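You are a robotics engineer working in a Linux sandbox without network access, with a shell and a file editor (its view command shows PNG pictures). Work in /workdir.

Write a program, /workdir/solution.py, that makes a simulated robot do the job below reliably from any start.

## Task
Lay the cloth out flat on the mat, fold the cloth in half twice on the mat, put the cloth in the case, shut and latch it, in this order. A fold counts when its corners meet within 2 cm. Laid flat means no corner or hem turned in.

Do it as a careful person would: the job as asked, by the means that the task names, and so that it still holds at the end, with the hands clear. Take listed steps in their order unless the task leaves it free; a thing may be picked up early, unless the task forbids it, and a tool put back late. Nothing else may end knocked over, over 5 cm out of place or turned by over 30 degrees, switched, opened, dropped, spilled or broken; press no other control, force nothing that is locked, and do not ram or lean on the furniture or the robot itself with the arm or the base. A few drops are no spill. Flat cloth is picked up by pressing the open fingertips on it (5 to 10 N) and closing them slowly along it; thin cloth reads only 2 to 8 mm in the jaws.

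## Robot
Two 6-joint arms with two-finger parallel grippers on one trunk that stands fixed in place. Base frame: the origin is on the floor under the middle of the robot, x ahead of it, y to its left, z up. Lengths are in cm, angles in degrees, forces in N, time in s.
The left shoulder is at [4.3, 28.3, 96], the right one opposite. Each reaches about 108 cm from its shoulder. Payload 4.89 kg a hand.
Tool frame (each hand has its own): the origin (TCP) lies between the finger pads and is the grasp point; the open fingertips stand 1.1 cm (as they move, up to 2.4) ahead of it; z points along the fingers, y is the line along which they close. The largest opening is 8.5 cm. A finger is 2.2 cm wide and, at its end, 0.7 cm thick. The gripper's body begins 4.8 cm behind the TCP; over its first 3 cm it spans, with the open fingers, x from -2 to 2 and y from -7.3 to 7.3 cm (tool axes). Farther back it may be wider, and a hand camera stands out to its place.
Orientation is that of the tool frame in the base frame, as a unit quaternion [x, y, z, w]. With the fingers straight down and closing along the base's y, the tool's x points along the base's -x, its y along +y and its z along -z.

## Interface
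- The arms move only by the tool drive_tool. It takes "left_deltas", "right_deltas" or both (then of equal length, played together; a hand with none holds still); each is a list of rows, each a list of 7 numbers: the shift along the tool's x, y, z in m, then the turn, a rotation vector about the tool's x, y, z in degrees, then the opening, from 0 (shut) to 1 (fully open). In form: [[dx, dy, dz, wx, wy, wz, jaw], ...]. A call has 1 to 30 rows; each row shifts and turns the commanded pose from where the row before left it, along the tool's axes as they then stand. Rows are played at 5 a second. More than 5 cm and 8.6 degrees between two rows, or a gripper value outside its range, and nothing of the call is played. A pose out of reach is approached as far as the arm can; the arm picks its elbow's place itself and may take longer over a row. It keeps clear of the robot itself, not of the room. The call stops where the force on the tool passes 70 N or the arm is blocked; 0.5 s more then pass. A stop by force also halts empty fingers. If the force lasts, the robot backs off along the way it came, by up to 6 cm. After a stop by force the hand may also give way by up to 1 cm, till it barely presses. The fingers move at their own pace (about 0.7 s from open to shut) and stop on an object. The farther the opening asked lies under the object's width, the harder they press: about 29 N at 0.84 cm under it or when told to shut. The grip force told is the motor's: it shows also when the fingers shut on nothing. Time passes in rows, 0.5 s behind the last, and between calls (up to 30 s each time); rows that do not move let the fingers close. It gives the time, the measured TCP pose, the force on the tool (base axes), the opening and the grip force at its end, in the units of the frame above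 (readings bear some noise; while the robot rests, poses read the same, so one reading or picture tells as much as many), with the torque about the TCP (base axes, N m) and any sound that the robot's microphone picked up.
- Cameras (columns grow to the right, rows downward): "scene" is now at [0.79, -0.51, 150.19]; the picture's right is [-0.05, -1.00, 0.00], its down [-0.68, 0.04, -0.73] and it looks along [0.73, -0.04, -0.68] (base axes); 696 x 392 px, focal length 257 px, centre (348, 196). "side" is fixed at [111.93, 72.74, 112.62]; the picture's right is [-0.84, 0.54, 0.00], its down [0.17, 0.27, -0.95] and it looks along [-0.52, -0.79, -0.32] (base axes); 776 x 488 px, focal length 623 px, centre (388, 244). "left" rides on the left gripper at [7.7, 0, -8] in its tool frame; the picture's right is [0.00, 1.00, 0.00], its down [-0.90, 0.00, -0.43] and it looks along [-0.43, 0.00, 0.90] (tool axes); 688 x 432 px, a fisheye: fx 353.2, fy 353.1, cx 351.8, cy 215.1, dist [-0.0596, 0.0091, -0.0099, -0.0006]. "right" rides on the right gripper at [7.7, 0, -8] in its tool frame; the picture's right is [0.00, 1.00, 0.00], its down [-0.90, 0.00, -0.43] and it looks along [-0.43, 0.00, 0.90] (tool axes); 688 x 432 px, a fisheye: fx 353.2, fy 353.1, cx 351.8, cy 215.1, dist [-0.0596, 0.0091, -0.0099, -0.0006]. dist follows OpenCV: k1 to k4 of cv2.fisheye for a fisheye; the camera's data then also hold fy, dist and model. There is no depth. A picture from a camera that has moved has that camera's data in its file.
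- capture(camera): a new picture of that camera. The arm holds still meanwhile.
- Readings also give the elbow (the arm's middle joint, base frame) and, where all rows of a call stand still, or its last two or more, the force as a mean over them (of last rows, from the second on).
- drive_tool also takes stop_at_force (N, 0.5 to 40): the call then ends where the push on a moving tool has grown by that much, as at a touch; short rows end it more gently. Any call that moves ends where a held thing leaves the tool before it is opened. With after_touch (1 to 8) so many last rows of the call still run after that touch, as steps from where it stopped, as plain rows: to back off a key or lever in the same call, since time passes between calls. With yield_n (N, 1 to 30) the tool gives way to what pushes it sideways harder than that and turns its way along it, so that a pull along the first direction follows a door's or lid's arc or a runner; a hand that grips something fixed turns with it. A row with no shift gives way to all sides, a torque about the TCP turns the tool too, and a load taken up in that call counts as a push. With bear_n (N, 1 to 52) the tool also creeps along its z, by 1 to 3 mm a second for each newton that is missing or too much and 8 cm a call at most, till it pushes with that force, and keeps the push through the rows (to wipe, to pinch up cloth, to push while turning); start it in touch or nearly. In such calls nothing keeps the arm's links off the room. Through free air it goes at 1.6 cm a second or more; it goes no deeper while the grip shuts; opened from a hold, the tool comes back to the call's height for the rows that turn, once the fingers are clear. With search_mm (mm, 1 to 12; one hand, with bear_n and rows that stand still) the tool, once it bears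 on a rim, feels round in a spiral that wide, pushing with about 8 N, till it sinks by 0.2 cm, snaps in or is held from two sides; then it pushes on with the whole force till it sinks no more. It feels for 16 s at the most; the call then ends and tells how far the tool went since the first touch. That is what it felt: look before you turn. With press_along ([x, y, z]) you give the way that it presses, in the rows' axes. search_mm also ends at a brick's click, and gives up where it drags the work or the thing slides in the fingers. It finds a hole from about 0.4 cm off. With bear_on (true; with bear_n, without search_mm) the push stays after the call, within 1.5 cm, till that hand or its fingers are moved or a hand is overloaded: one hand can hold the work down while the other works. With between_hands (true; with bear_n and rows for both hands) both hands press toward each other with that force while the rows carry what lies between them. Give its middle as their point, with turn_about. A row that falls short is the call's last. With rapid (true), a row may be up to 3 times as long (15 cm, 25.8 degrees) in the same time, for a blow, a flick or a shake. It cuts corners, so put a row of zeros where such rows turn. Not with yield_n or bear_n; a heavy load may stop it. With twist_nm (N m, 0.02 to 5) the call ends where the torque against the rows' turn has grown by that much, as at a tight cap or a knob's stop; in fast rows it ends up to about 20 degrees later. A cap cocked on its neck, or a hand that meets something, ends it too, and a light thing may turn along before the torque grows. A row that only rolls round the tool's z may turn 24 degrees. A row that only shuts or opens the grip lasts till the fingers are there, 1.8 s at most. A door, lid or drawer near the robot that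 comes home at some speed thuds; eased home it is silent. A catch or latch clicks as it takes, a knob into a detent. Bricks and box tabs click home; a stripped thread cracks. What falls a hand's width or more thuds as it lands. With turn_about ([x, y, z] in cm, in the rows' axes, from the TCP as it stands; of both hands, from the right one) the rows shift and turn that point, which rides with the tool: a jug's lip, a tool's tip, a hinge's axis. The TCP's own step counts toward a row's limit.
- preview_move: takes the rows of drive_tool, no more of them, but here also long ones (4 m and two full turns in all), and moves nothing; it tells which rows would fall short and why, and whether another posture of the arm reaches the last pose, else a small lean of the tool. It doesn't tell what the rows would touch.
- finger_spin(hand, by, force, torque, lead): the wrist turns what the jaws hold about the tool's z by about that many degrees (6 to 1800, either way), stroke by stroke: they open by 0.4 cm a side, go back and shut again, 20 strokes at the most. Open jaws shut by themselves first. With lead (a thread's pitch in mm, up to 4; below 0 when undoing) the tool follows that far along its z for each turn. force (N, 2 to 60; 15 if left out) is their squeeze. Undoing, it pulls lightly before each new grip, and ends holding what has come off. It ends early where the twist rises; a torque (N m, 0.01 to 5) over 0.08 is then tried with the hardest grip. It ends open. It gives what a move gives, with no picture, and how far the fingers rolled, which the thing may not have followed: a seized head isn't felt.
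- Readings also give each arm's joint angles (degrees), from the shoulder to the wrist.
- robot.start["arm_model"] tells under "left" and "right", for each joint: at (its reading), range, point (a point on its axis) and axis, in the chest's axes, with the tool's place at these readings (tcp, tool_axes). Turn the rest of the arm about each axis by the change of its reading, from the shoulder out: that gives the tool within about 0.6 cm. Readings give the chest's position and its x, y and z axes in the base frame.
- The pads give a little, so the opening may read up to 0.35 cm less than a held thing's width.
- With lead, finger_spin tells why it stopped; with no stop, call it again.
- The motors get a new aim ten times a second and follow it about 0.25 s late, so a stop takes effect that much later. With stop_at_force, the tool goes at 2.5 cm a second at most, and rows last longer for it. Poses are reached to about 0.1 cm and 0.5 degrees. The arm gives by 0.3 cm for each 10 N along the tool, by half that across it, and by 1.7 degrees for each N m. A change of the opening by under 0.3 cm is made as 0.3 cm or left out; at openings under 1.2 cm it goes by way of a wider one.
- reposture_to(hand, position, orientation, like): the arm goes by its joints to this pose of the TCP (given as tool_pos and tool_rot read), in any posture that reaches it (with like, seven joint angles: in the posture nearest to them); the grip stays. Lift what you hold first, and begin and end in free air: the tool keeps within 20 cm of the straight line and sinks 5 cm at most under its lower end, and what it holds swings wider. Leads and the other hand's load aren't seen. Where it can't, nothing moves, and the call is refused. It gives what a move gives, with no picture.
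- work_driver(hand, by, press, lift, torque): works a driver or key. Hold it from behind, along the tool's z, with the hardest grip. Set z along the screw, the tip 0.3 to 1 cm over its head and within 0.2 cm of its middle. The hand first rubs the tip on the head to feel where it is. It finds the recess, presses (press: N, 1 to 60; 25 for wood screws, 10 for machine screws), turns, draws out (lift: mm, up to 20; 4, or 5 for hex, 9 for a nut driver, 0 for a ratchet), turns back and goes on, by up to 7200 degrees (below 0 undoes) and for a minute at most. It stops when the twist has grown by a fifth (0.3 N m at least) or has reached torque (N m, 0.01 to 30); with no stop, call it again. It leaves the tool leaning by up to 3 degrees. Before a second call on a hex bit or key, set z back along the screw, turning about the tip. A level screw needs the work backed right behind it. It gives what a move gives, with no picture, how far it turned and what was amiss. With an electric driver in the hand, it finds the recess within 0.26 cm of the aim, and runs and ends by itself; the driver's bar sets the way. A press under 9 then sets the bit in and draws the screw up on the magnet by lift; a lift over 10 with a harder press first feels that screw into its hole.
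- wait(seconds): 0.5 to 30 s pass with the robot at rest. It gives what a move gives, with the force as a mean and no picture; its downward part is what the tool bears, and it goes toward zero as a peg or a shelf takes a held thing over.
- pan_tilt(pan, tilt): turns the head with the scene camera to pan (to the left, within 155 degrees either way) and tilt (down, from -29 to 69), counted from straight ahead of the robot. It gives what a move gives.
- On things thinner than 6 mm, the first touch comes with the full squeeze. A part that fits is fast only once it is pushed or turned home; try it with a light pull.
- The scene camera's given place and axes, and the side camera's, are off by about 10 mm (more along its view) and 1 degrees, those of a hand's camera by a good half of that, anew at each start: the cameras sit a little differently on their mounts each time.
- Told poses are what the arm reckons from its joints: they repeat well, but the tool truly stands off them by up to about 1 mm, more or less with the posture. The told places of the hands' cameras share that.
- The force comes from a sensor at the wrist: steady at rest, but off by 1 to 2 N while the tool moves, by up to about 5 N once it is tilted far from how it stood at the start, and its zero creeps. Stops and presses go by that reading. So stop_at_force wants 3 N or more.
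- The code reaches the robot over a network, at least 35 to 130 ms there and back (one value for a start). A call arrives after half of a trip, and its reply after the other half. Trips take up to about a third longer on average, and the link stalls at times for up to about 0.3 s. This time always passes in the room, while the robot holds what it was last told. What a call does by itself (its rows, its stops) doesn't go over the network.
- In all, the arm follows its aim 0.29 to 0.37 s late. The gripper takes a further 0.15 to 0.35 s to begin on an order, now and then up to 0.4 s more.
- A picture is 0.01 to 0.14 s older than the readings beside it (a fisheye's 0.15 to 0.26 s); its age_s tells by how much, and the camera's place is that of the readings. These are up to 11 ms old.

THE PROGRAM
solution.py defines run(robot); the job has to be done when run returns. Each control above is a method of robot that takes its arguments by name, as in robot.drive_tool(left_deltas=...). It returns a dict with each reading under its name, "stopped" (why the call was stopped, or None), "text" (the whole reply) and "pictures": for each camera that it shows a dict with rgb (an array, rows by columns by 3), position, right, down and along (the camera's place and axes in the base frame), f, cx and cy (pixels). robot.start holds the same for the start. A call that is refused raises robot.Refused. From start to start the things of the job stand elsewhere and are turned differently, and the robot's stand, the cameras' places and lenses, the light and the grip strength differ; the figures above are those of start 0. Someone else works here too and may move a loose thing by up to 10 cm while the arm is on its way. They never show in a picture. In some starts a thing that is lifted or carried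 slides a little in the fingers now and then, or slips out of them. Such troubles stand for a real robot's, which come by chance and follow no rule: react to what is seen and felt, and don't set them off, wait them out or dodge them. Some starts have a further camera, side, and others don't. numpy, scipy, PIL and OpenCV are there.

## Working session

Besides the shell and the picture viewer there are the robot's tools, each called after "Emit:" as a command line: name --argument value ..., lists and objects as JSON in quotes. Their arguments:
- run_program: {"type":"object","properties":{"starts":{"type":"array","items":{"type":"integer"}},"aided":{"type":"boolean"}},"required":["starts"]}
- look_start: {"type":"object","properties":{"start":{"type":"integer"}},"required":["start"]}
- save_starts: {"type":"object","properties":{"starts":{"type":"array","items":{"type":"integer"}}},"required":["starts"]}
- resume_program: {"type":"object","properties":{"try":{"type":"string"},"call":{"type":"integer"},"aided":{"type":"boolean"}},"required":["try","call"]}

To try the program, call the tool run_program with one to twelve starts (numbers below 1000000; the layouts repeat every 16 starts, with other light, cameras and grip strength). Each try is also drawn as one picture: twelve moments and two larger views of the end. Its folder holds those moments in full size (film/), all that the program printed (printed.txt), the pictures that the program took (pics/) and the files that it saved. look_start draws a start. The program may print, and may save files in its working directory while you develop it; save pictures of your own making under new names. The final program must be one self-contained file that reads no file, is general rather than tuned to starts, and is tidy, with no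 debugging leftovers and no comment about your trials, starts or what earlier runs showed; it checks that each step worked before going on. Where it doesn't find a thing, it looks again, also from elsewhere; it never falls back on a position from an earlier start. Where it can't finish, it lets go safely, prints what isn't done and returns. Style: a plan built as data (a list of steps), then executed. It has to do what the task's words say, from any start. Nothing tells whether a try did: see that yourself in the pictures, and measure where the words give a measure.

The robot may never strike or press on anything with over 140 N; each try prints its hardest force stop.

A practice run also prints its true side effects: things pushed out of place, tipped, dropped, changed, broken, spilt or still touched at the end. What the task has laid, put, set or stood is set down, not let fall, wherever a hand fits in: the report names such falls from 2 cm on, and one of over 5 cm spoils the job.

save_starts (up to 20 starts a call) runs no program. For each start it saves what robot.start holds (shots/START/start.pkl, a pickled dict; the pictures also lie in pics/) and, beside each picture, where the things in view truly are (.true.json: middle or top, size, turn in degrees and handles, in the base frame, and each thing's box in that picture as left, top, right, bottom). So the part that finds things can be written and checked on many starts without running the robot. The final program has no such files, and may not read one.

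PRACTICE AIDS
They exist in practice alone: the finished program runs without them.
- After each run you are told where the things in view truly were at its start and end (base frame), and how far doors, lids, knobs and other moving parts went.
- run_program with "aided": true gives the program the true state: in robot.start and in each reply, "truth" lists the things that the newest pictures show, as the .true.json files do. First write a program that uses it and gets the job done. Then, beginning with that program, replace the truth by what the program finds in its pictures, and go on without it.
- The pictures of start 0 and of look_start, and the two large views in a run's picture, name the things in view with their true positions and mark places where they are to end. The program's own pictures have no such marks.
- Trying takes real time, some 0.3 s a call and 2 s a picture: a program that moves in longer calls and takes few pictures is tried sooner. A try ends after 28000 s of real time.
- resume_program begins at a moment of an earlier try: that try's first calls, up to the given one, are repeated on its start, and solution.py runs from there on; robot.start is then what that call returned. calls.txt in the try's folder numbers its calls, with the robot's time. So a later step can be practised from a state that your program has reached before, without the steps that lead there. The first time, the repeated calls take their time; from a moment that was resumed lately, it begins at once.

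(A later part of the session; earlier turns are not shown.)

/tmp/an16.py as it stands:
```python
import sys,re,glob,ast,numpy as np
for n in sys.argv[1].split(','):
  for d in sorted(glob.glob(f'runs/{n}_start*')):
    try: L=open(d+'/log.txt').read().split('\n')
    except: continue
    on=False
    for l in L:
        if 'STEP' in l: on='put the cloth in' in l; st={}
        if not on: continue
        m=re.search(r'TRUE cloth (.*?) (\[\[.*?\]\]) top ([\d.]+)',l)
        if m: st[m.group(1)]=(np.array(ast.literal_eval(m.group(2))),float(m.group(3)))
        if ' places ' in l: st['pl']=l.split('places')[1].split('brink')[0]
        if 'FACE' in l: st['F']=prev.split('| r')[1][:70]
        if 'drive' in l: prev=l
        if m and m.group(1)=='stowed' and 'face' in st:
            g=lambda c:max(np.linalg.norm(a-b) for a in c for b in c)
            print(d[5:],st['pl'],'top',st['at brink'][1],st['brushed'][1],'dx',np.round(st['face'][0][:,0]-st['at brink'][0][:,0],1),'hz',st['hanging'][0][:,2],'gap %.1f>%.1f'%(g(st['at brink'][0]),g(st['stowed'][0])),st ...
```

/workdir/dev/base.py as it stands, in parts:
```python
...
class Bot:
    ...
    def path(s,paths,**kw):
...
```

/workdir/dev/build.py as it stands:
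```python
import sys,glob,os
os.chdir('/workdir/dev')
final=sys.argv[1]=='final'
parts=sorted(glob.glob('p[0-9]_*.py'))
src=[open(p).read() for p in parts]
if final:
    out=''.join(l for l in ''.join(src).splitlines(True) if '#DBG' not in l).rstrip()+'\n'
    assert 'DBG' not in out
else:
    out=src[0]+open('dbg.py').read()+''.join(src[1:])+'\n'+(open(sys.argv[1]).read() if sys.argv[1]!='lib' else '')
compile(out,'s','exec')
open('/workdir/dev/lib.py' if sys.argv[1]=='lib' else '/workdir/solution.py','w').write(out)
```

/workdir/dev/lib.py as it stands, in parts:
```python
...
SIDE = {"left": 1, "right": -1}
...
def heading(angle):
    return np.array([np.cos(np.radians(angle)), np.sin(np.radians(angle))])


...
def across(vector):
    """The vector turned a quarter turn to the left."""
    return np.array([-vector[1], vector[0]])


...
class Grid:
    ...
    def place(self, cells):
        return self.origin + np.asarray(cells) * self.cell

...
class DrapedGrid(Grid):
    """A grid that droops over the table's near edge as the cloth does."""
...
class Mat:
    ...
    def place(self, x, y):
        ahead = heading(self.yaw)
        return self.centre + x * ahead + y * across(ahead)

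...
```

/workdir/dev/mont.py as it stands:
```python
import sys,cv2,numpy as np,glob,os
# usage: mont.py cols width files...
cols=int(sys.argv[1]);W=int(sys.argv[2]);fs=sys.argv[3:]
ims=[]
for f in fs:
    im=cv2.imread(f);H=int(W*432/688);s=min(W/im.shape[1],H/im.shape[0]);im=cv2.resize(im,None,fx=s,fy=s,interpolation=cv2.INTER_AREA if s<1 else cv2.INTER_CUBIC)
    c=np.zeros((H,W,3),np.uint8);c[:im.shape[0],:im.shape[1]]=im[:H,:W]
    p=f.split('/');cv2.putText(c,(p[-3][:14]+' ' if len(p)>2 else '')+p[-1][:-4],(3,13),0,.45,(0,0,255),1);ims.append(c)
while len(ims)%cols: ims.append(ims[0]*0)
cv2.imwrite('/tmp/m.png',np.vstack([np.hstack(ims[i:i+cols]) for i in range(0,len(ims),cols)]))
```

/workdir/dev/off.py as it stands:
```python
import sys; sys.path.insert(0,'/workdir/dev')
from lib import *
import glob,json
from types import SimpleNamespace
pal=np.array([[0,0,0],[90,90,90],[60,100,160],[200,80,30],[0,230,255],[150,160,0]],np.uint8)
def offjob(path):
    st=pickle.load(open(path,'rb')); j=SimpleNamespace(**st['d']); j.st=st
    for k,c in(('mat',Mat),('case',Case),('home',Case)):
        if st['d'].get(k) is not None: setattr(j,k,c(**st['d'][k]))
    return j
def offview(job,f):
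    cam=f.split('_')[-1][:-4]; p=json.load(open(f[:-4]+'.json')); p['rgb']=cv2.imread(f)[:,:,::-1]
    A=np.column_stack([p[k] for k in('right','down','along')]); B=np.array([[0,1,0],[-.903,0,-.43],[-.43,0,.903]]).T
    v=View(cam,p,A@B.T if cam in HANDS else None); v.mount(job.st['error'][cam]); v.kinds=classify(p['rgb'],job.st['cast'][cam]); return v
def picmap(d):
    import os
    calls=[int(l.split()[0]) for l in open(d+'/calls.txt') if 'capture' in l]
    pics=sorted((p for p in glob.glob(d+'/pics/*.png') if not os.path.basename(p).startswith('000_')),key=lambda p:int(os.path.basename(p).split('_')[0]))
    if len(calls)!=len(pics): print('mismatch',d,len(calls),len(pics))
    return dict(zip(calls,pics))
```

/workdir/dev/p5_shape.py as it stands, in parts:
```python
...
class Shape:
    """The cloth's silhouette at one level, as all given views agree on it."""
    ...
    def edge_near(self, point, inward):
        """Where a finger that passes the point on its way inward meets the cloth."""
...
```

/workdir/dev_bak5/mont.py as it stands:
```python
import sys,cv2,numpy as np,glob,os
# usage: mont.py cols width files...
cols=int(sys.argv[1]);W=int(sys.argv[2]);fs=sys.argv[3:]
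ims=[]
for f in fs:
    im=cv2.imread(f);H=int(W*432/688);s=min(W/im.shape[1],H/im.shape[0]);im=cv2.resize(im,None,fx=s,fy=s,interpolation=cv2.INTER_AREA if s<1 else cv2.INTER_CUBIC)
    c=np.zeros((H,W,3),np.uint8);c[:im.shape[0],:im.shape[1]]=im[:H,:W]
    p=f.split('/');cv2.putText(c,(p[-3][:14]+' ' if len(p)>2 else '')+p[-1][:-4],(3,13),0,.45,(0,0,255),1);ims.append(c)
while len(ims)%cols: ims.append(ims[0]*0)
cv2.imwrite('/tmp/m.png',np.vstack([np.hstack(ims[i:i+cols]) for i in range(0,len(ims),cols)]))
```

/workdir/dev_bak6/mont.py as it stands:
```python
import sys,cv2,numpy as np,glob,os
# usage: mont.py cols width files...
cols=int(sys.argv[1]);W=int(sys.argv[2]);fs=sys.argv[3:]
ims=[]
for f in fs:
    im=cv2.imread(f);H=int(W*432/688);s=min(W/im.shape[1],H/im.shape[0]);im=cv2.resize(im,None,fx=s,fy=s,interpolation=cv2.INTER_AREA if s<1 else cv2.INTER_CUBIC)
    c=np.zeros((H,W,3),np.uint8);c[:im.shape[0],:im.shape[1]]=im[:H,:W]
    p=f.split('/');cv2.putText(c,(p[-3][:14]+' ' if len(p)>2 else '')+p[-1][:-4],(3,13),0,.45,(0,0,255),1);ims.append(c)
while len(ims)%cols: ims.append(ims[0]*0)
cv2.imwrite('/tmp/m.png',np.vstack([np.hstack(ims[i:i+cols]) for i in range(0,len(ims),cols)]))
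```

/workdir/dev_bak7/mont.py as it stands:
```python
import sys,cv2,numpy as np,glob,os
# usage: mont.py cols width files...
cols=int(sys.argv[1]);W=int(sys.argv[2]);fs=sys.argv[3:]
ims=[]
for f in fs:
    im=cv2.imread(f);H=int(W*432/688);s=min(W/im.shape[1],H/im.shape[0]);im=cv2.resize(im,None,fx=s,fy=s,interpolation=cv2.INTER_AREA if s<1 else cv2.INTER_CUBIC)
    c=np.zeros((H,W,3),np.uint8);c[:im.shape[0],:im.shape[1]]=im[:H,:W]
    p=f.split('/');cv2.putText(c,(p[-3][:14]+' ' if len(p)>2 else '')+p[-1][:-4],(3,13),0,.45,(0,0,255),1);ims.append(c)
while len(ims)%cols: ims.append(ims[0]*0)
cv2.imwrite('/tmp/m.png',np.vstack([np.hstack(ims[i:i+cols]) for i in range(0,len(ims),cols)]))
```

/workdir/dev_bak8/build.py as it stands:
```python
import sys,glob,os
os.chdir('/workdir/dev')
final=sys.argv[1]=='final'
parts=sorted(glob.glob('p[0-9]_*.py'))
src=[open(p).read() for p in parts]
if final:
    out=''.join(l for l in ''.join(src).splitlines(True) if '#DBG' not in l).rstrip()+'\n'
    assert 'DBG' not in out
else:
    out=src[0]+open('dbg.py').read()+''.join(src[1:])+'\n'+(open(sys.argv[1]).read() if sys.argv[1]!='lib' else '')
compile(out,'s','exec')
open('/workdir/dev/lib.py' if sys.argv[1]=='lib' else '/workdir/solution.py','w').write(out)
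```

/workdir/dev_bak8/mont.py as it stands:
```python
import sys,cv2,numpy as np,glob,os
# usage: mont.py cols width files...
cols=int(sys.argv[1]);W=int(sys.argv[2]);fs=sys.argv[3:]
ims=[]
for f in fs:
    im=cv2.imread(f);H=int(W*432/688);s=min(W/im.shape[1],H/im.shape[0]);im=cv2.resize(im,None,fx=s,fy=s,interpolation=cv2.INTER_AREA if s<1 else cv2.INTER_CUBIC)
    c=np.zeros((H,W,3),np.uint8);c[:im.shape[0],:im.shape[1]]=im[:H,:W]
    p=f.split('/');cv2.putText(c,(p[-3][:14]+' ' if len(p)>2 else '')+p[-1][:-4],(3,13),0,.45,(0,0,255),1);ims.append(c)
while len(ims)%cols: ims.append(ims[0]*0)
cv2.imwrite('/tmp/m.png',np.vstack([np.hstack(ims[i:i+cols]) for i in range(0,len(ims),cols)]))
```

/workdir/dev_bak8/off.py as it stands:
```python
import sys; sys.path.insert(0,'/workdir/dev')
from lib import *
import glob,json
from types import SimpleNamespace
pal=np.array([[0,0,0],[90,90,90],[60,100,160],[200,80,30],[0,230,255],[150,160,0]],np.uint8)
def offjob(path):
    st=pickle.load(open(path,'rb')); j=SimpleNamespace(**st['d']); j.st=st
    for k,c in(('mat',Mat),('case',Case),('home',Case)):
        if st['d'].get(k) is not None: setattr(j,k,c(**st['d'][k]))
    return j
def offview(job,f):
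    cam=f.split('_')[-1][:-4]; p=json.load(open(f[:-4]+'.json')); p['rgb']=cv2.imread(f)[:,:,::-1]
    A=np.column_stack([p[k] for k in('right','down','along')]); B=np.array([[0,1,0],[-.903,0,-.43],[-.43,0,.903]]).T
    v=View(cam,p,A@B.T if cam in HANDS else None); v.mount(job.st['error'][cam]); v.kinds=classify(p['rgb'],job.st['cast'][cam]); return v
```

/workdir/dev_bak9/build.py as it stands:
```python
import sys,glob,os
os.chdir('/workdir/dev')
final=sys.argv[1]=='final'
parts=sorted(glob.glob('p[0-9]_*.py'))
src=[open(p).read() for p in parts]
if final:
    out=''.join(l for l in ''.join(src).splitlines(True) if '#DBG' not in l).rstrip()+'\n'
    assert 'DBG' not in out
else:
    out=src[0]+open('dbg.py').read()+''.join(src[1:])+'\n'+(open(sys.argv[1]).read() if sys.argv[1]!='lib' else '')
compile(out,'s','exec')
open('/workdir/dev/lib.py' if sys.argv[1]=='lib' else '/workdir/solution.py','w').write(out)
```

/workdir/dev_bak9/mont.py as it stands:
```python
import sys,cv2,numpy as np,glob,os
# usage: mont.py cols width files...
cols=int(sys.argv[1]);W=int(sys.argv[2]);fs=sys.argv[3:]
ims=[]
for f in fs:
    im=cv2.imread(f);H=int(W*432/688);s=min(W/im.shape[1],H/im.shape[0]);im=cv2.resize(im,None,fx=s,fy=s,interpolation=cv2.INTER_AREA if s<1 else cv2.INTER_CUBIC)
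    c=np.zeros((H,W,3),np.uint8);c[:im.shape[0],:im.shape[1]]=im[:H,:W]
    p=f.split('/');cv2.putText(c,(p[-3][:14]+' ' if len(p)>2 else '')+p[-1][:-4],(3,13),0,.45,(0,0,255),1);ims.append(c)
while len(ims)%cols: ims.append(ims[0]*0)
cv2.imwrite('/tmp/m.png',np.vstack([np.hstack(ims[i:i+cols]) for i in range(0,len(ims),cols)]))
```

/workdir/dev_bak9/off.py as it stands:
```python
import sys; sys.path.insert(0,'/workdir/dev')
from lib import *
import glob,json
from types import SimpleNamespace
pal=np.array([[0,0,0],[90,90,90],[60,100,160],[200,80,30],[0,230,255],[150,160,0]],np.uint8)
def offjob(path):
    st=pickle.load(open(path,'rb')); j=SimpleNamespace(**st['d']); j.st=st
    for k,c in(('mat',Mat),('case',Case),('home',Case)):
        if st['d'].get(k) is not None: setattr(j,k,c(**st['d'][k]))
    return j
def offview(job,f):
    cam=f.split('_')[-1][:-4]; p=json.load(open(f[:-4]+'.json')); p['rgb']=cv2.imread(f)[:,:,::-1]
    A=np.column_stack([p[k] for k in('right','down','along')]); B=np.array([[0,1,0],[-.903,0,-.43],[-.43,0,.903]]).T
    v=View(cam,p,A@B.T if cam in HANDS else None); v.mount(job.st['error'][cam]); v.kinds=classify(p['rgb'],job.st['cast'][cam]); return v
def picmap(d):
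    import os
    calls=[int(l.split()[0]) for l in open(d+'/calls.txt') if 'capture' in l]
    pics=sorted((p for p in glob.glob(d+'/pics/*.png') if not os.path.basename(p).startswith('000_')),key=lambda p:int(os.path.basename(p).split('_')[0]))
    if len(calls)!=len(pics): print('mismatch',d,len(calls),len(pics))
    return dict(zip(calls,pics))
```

View /tmp/m.png

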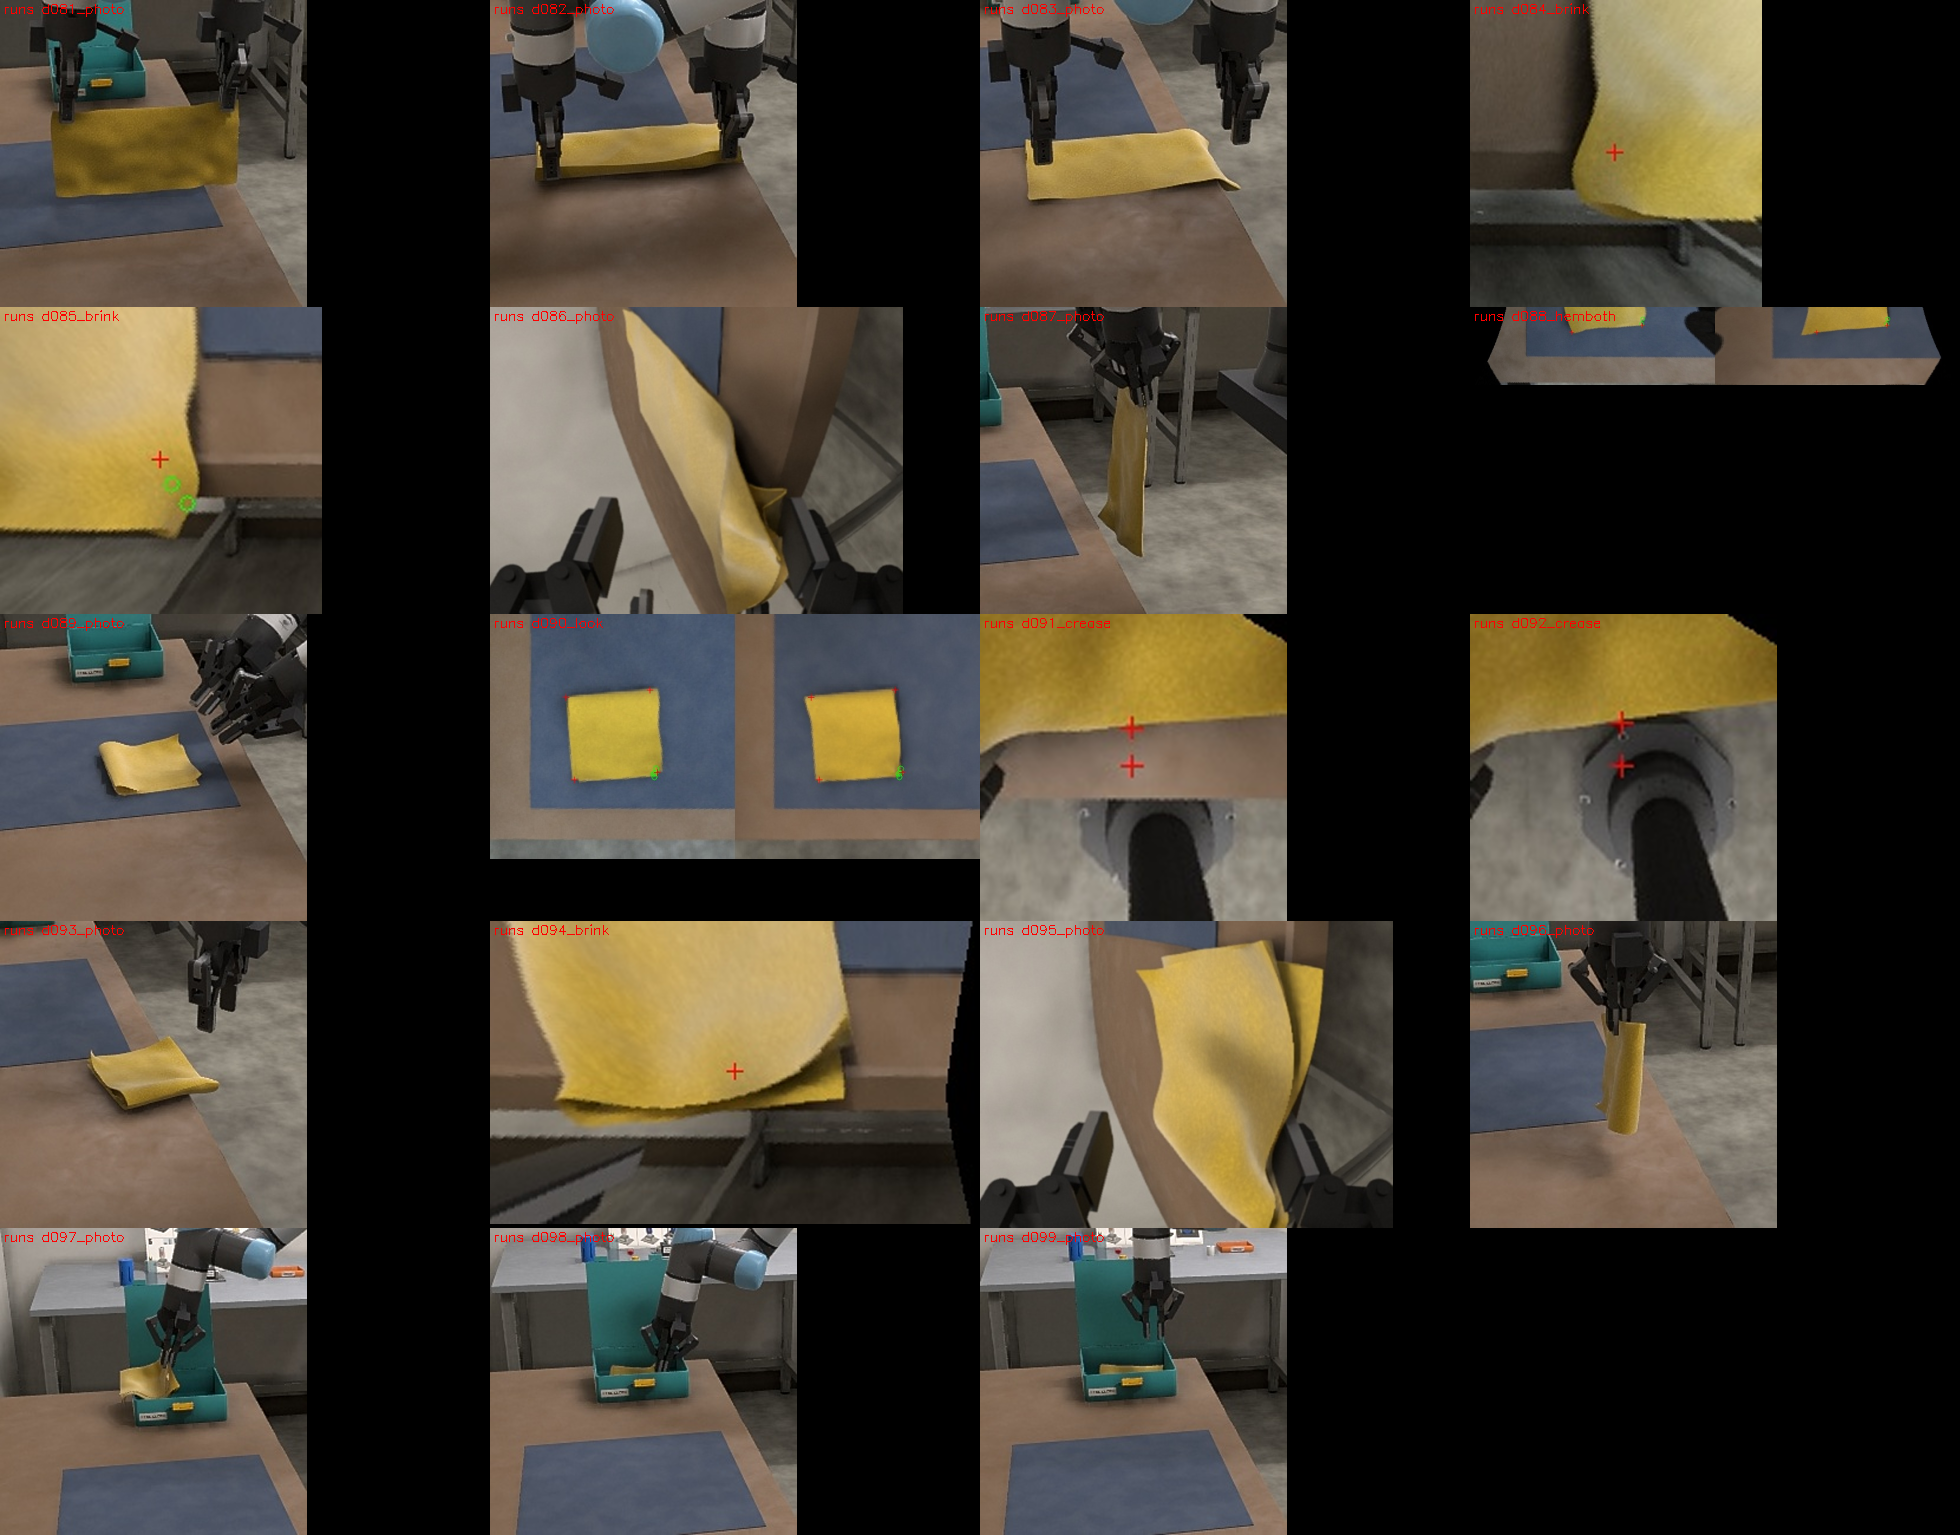

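```bash
cd /workdir; grep -v "  view\|drive\|landed" runs/104_start117/log.txt | awk -F'[][ s]+' '$3>494 && $3<600' | cut -c1-200; python3 /tmp/an16.py 104; python3 dev/mont.py 4 490 runs/104_start117/d03[4-9]* runs/104_start117/d04[0-7]*
```

```text
[242 495s]   saved d040_photo
[242 495s] TRUE cloth laid [[73.5, -11.2, 74.4], [74.3, -11.4, 74.5], [72.9, -10.7, 74.3], [73.4, -10.7, 74.3]] top 75.9 d01,12,23,30,02,13=[0.8 1.6 0.5 0.5 0.8 1.2] open 0.27
[246 500s] TRUE cloth look [[73.5, -11.2, 74.4], [74.3, -11.4, 74.5], [72.9, -10.7, 74.3], [73.4, -10.7, 74.3]] top 75.9 d01,12,23,30,02,13=[0.8 1.6 0.5 0.5 0.8 1.2] open 0.27
[246 500s] area 199
[246 500s]   saved d041_look
[246 500s] folded? [0.25 0.15 0.24 0.66] gaps [0.58 0.19 0.06 0.68] out 0.25 area 0.266
[246 500s] SPREAD 1.84 d01,12,23,30,02,13=[0.8 1.6 0.5 0.5 0.8 1.2] open 0.27
[246 500s] STEP put the cloth in the case
[253 512s] case Case(centre=array([ 81.45, -45.38]), yaw=np.float64(89.96917978724909), z=np.float64(74.00000999998), lid=112.0) 0.87 TRUE {'name': 'case', 'top': [81.2, -45.1, 74.4], 'size': [18.0, 1
[260 530s] GRIP [('right', 0, 6.2, array([86. ,  1.5]), 0.19, True)]
[263 536s]   saved d042_crease
[263 536s] TRUE cloth near brink [[80.1, 6.7, 74.4], [79.7, 7.9, 74.6], [80.3, 5.8, 74.3], [80.0, 6.3, 74.4]] top 78.0 d01,12,23,30,02,13=[1.3 2.2 0.6 0.4 0.9 1.6] open 0.23
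[263 536s] crease at -3.61
[266 540s]   saved d043_crease
[266 540s] TRUE cloth near brink [[75.0, 9.5, 74.4], [74.7, 10.7, 74.6], [75.2, 8.5, 74.3], [74.9, 9.1, 74.4]] top 78.0 d01,12,23,30,02,13=[1.3 2.3 0.7 0.4 1.  1.6] open 0.23
[266 540s] crease at 1.09
[269 546s] TRUE cloth towed [[73.6, 10.0, 74.5], [73.4, 11.2, 74.6], [73.9, 9.1, 74.3], [73.6, 9.6, 74.4]] top 75.7 d01,12,23,30,02,13=[1.2 2.2 0.6 0.4 1.  1.6] open 0.24
[270 546s]   saved d044_photo
[274 552s]   saved d045_brink
[274 552s] TRUE cloth at brink [[73.6, 10.0, 74.5], [73.4, 11.2, 74.6], [73.9, 9.1, 74.3], [73.6, 9.6, 74.4]] top 75.7 d01,12,23,30,02,13=[1.2 2.2 0.6 0.4 1.  1.6] open 0.24
[274 552s] places [15.35] [15.55] [3.09] brink [63.15 -0.16]
[277 558s]   saved d046_photo
[277 558s] TRUE cloth brushed [[73.6, 10.0, 74.5], [73.4, 11.2, 74.6], [74.0, 9.1, 74.3], [73.6, 9.6, 74.4]] top 77.0 d01,12,23,30,02,13=[1.2 2.2 0.6 0.4 1.  1.6] open 0.25
[278 561s] FACE [0.28] [array([62.58, 15.43, 74.72])]
[278 561s] TRUE cloth face [[72.0, 9.2, 74.4], [72.1, 10.3, 74.6], [73.9, 9.1, 74.3], [71.9, 8.8, 74.3]] top 76.5 d01,12,23,30,02,13=[1.1 2.2 2.  0.4 1.9 1.5] open 0.26
[280 566s] TRUE cloth hanging [[72.2, 9.8, 80.3], [73.3, 10.6, 80.2], [71.4, 10.4, 78.0], [71.2, 9.5, 80.6]] top 94.1 d01,12,23,30,02,13=[1.4 2.9 2.8 1.1 2.5 2.4] open 0.08
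[281 566s]   saved d047_photo
[284 572s] in place? 0.93 240
[286 578s]   saved d048_photo
[286 578s] TRUE cloth over the wall [[87.3, -39.3, 74.5], [87.6, -40.1, 74.5], [90.1, -39.9, 75.5], [87.1, -38.7, 74.7]] top 87.0 d01,12,23,30,02,13=[0.9 2.7 3.3 0.7 3.  1.5] open 0.13
[288 581s]   saved d049_photo
[288 581s] TRUE cloth set down [[85.7, -39.4, 74.5], [86.0, -40.2, 74.5], [88.6, -40.0, 74.5], [85.5, -38.8, 74.6]] top 80.5 d01,12,23,30,02,13=[0.9 2.6 3.3 0.6 3.  1.5] open 0.21
[291 586s]   saved d050_photo
[297 593s] TRUE cloth stowed [[85.6, -39.4, 74.5], [85.8, -40.1, 74.5], [88.3, -40.1, 74.5], [85.3, -38.8, 74.6]] top 78.2 d01,12,23,30,02,13=[0.7 2.5 3.3 0.7 2.8 1.4] open 0.28
[297 593s]   saved d051_stowed
[297 593s] folded? [ 2.72  1.09  0.22 -0.99] gaps [0.17 1.15 0.45 0.2 ] out 0.32 area 0.277
[297 593s] TROUBLE the cloth has come unfolded in the case
[298 598s] STEP lay the cloth out flat
104_start112  [11.64] [11.14] [1.8]  top 75.8 75.9 dx [-0.3 -0.2 -0.2 -0.3] hz [77.7 78.1 78.3 77.8] gap 0.9>1.2  [57.7 11.2 74.6 90.1 65.   0.4] w0.23 F[ 0.7 -2.2  0.7]  
104_start113  [13.6] [13.99] [2.21]  top 76.7 76.7 dx [-0.4 -0.1 -0.1 -0.4] hz [78.3 78.4 78.3 79. ] gap 1.4>1.2  [57.8 14.1 74.7 89.6 65.2 -0.4] w0.24 F[ 4.4 -0.2 -0.1]  
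104_start116  [14.05] [14.34] [1.91]  top 76.3 76.4 dx [-0.3  0.  -0.1 -0.2] hz [77.4 78.2 77.6 77.1] gap 1.3>0.9  [57.8 14.5 74.7 89.2 65.2 -1.1] w0.24 F[ 1.3 -1.6  2.9]  
104_start117  [15.35] [15.55] [3.09]  top 75.7 77.0 dx [-1.6 -1.3  0.  -1.7] hz [80.3 80.2 78.  80.6] gap 2.2>3.3  [62.6 15.4 74.7 90.2 65.   0.6] w0.28 F[0.  1.4 6.2]  
104_start120  [17.26] [18.06] [1.6]  top 76.0 76.2 dx [-0.4 -0.3 -0.2 -0.2] hz [77.2 77.4 77.3 77.3] gap 0.8>0.9  [57.7 13.1 74.7 90.2 64.7 -0.1] w0.22 F[-3.6 -2.  -0.8]  
104_start123  [23.37] [23.17] [1.9]  top 75.5 75.6 dx [-0.4 -0.3 -0.3 -0.4] hz [78.5 77.7 77.7 78.9] gap 1.1>1.6  [57.6 13.2 74.7 90.4 65.2  0.6] w0.26 F[1.3 1.2 2. ]  
104_start127  [22.67] [23.77] [2.31]  top 76.5 76.5 dx [-0.1 -0.1 -0.1 -0.2] hz [77.4 77.2 77.8 77.6] gap 2.5>1.4  [57.7 13.8 74.7 90.  65.3  0.4] w0.26 F[2.1 0.3 1.8]  
```

View /tmp/m.png

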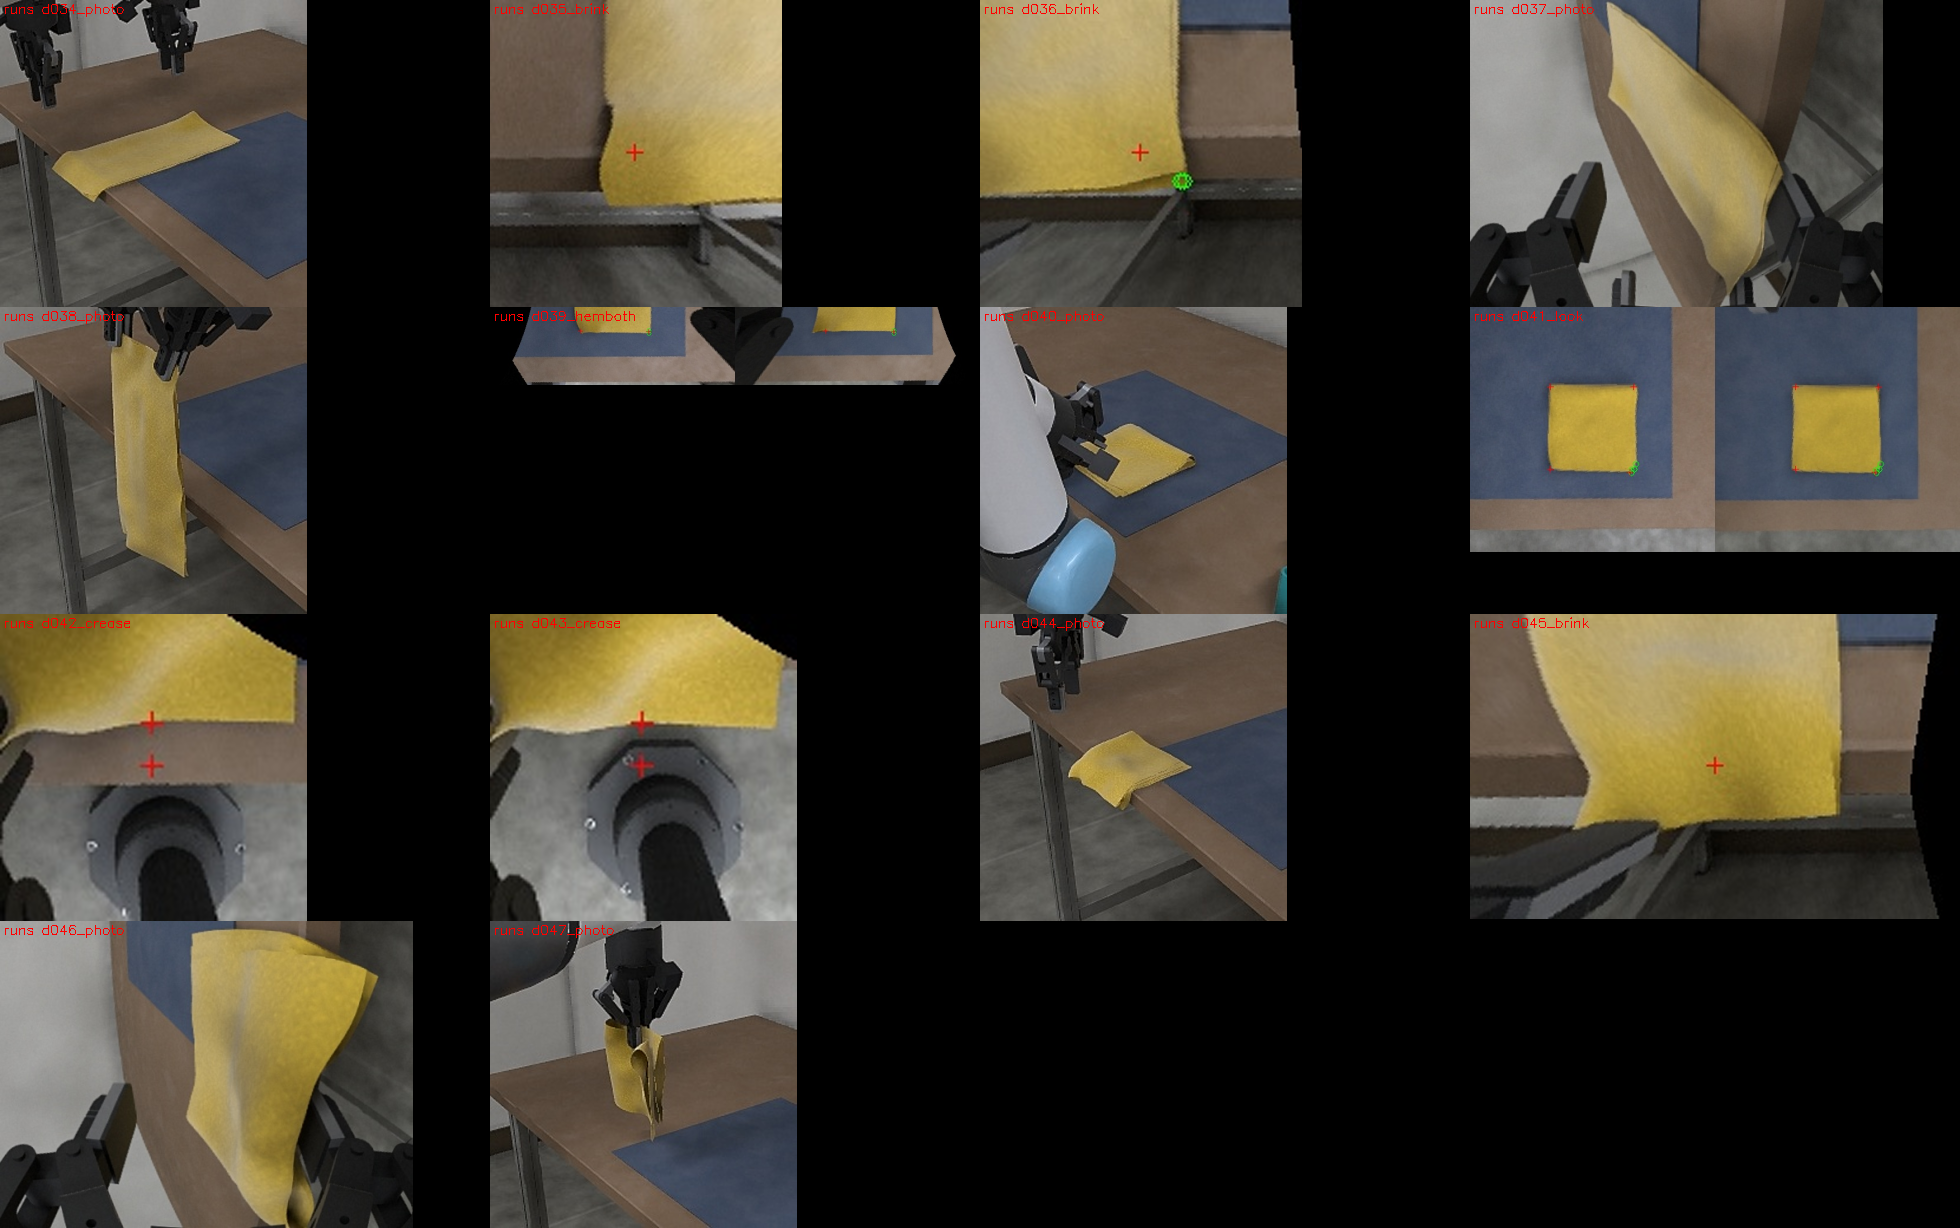

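```bash
cd /workdir; grep -v "  view" runs/104_start122/log.txt | awk -F'[][ s]+' '$3>=309 && $3<=341' | cut -c1-230; grep -v "  view" runs/104_start120/log.txt | awk -F'[][ s]+' '$3>=870 && $3<=910' | cut -c1-230; grep -c "TROUBLE the cloth is no longer" runs/09[6-9]_*/log.txt runs/10[0-3]_*/log.txt | grep -v ":0"; grep -c "hold of the hem" runs/09[6-9]_*/log.txt runs/10[0-3]_*/log.txt | grep -v ":0"; python3 dev/mont.py 3 660 runs/104_start122/d01[0-3]* runs/104_start120/d06[4-6]*
```

```text
[140 309s]   drive  l [ 78.1  10.6 110.1   0.2   0.2   0. ] w8.48 F[-0.6  0.2 -0.6] | r [ 78.2 -15.7 110.    0.5   0.    0. ] w8.53 F[ 0.3 -0.1 -0.3]  
[143 309s] TRUE cloth look [[94.2, -12.2, 74.4], [92.8, 12.9, 74.3], [78.4, 17.8, 74.1], [73.8, -8.9, 74.5]] top 77.1 d01,12,23,30,02,13=[25.1 15.2 27.1 20.7 33.9 28.9] open 0.77
[143 309s] area 582
[143 309s]   saved d010_look
[143 309s] flat? [19.87 25.33 24.63 27.88] [37.   31.89] gaps [1.33 1.04 0.62 0.69] hem 1.02 over 5.4
[143 309s] hem? [77.71 17.86 73.28 -8.78] 27.0 bulge 0.9
[143 309s] CHOOSE ['opened'] 0.8 True 0
[144 316s]   drive  l [  81.2   15.    78.2 -100.1   -0.2   -0.1] w0.00 F[-0.7  0.2 -0.2] | r [77.4 -7.1 78.2 79.7 -0.1 -0.1] w0.00 F[-0.7  0.5  0.7]  
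[145 317s]   drive  l [  81.3   15.1   74.5 -100.1    0.3   -0. ] w0.00 F[-0.4  0.1  0.2] | r [77.3 -7.2 74.5 79.7 -0.2 -0.1] w0.00 F[-0.1  0.5 -0.3]  
[146 320s]   drive {'bear_n': 7, 'bear_on': True} l [  81.2   15.    74.  -100.1    0.4    0. ] w0.00 F[-1.4  0.1  5.3] | r [77.3 -7.2 74.2 79.7 -0.1 -0.1] w0.00 F[-1.4  0.1  6.2]  
[147 324s]   drive {'bear_n': 7, 'bear_on': True} l [ 64.2  11.3  74.  -89.8   0.   -0.2] w0.00 F[1.1 0.3 6.9] | r [ 64.3 -11.6  74.   90.5   0.5   0.5] w0.00 F[1.8 1.2 8.2]  
[148 325s]   drive  l [ 64.1  11.3  78.7 -89.8  -0.2  -0. ] w0.00 F[-0.3  0.7 -0.5] | r [ 64.2 -11.7  78.7  90.5   0.2   0.5] w0.00 F[ 0.  -0.4  0. ]  
[149 329s]   drive  l [ 57.5  11.2  78.3 -89.1  64.6   0.7] w5.04 F[1.  0.6 1.9] | r [ 57.7 -11.6  78.2  90.3  65.    0.3] w4.97 F[ 1.3 -2.8  5.5]  
[152 329s]   saved d011_brink
[152 329s]   saved d012_brink
[152 329s] TROUBLE the cloth is no longer where it was
[153 336s]   drive  l [ 50.   46.9 109.2  -0.    0.3   0. ] w5.04 F[ 0.1  0.5 -0.4] | r [ 57.7 -11.6  78.2  90.3  65.    0.3] w4.97 F[ 1.6 -2.5  5. ]  
[154 341s]   drive  l [ 50.   46.9 109.2  -0.    0.2   0.1] w5.04 F[-0.5  0.  -0.2] | r [ 50.  -47.  109.2   0.2   0.2  -0.3] w4.97 F[-1.  -0.3 -0.5]  
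[154 341s] STEP lay the cloth out flat
[414 870s]   drive  l [ 73.   10.5 110.1  -0.2   0.5  -0.2] w8.51 F[ 0.4  0.  -0.6] | r [ 73.1 -15.5 110.1  -0.1   0.5   0.3] w8.51 F[-0.2  0.6 -0.1]  
[417 870s] TRUE cloth look [[86.3, 11.4, 74.3], [70.2, 16.6, 74.1], [70.0, -10.5, 74.3], [90.4, -11.2, 75.2]] top 76.9 d01,12,23,30,02,13=[16.9 27.1 20.4 23.  27.3 34.4] open 0.83
[417 870s] area 638
[417 870s]   saved d064_look
[417 870s] flat? [22.36 27.09 24.61 27.06] [37.48 34.09] gaps [0.36 1.29 0.48 0.06] hem 1.17 over 4.0
[417 870s] hem? [ 70.02  16.5   70.21 -10.66] 27.2 bulge 0.3
[417 870s] CHOOSE ['fetched', 'opened'] 0.84 True 0
[418 876s]   drive  l [ 73.4  14.5  78.1 -89.5  -0.2   0.1] w0.00 F[ 0.1 -0.2  0. ] | r [73.6 -8.6 78.  90.3 -0.2 -0.2] w0.00 F[-0.4  1.1  0.4]  
[419 878s]   drive  l [ 73.6  14.3  74.5 -89.5   0.2   0.1] w0.00 F[-0.1 -0.4 -0.1] | r [73.7 -8.4 74.6 90.3  0.1  0.2] w0.00 F[-0.4  0.6  0.8]  
[420 880s]   drive {'bear_n': 7, 'bear_on': True} l [ 73.6  14.3  74.  -89.5   0.4   0.1] w0.00 F[-0.7 -0.3  5.8] | r [73.7 -8.4 74.2 90.3  0.1  0.2] w0.00 F[-1.2  0.4  5.5]  
[421 884s]   drive {'bear_n': 7, 'bear_on': True} l [ 59.2  11.6  73.9 -89.8   0.1  -0.1] w0.00 F[3.9 1.2 5.6] | r [ 59.1 -11.5  74.   90.2  -0.1  -0.1] w0.00 F[0.8 0.6 5.3]  
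[422 885s]   drive  l [ 59.   11.6  78.6 -89.8  -0.2  -0.1] w0.00 F[-0.2 -0.1 -0.6] | r [ 59.  -11.5  78.7  89.8  -0.2  -0.1] w0.00 F[-0.6  0.8 -0.1]  
[423 888s]   drive  l [ 52.6  11.6  78.2 -90.2  64.5  -0.4] w5.03 F[ 2.6 -2.5 -1.5] | r [ 52.6 -11.5  78.2  90.   64.8   0.2] w5.00 F[-3.5 -1.  -0.8]  
[426 888s]   saved d065_brink
[426 888s] TROUBLE the cloth is no longer where it was
[427 895s]   drive  l [ 49.8  46.9 109.3  -0.2   0.5   0.2] w5.03 F[ 0.2 -0.4 -0.3] | r [ 52.6 -11.5  78.2  90.1  64.8   0.1] w5.00 F[-3.6 -1.5 -1.1]  
[428 900s]   drive  l [ 49.8  46.9 109.3  -0.2   0.3   0.3] w5.03 F[-0.1 -0.2 -0.7] | r [ 49.8 -47.  109.2   0.    0.3  -0.1] w5.00 F[-0.3  1.   0.7]  
[428 900s] STEP lay the cloth out flat
[432 906s]   drive  l [ 65.2  13.5 110.1   0.5   0.1  -0.1] w8.51 F[ 0.1 -0.2 -0.7] | r [ 65.1 -12.6 110.2  -0.    0.    0.1] w8.51 F[-0.3  0.4  0.5]  
[435 906s] TRUE cloth look [[78.2, 9.5, 74.5], [62.6, 14.6, 74.1], [57.5, -12.4, 74.1], [77.5, -15.0, 75.2]] top 76.5 d01,12,23,30,02,13=[16.4 27.5 20.2 24.5 30.1 33.2] open 0.82
[435 906s] area 646
[435 906s]   saved d066_look
[435 906s] flat? [21.9  27.31 25.03 27.23] [36.17 35.71] gaps [0.08 0.66 0.78 0.13] hem 0.73 over 5.9
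[435 906s] hem? [ 62.79  14.72  57.55 -12.62] 27.8 bulge 0.3
[435 906s] CHOOSE [] 0.85 False 0
[436 910s]   drive  l [ 65.2  13.5 110.1   0.5   0.2  -0.2] w8.51 F[ 0.  -0.1 -0.6] | r [ 49.9 -47.  109.1   0.1  -0.2   0.1] w8.51 F[0.3 1.2 0.6]  
runs/096_start52/log.txt:13
runs/102_start88/log.txt:1
runs/097_start79/log.txt:1
runs/102_start82/log.txt:1
```

View /tmp/m.png

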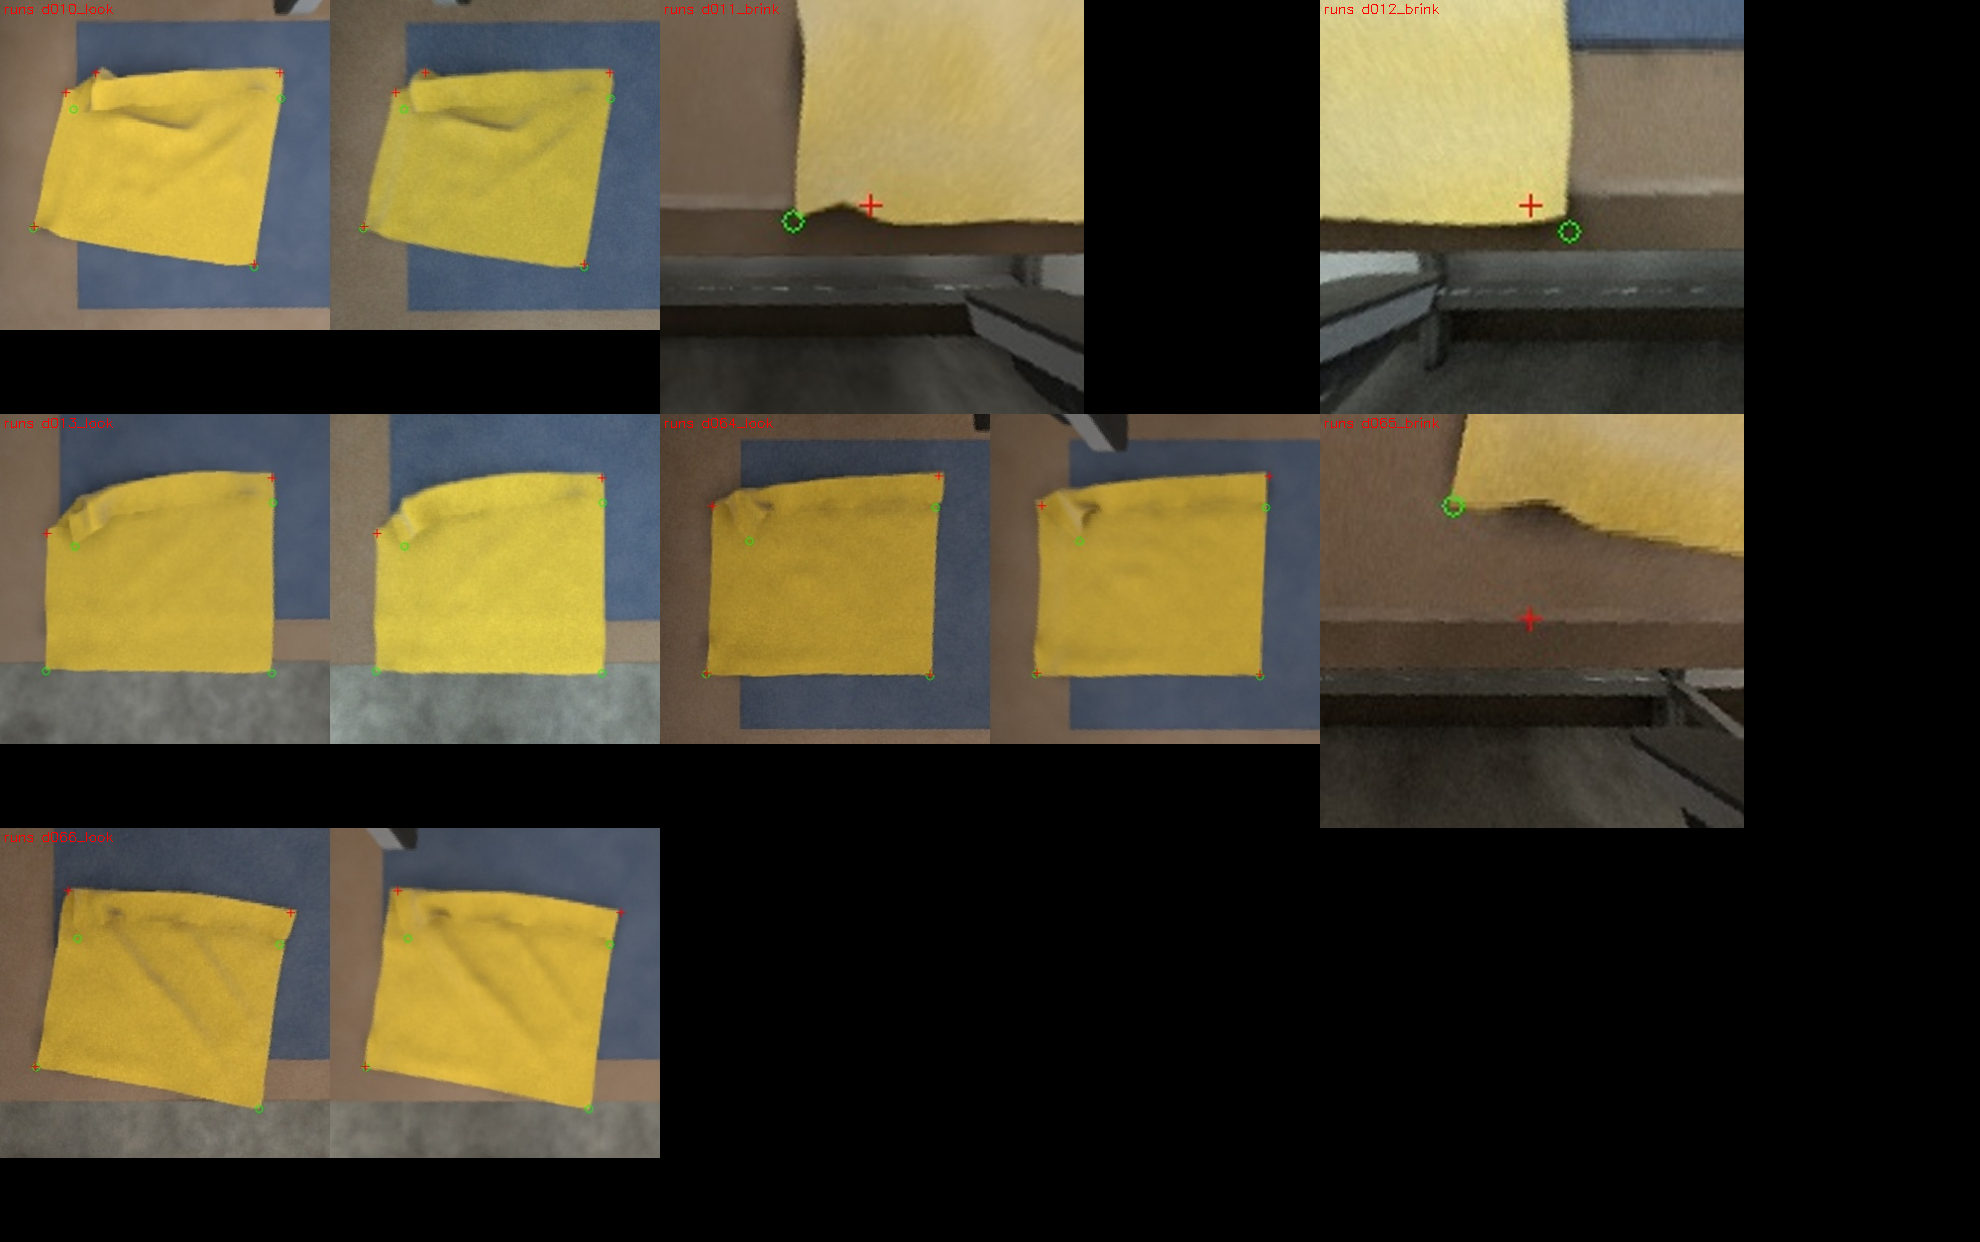

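```bash
cd /workdir/dev; python3 build.py lib; cat > /tmp/t1.py <<'EOF'
import sys; sys.path.insert(0,'/workdir/dev')
from off import *
d='/workdir/runs/104_start122'
job=offjob(sorted(glob.glob(d+'/state_3_*.pkl'))[0]); pics=picmap(d)
ims=[]
for c,hand,y in ((151,'left',16.45),(152,'right',-6.45)):
    v=offview(job,pics[c]); mat=job.mat; ahead=heading(mat.yaw); inset=2.2
    point=mat.place(job.brink,y); outward=SIDE[hand]*across(ahead)
    close=Shape(job,[v],DrapedGrid(job,point,(16,12+2*inset),0.1),mat.z-0.1)
    ims+= [v.picture['rgb'][:,:,::-1],pal[v.kinds]]
    try:
        hem=close.edge_near(point-2*ahead,ahead); print(hem-point)
        end=close.edge_near(hem+1.3*ahead+inset*outward,-outward); print(end-point)
        print(close.edge_near(end-inset*outward-1.3*ahead,ahead)-point)
    except Trouble as t: print(hand,t,close.area)
cv2.imwrite('/tmp/m.png',np.vstack([np.hstack(ims[:2]),np.hstack(ims[2:])]))
EOF
python3 /tmp/t1.py
```

```text
[-0.81 -0.  ]
[0.48 3.01]
[-0.71  0.8 ]
right the cloth is no longer where it was 20.040000000000003
```

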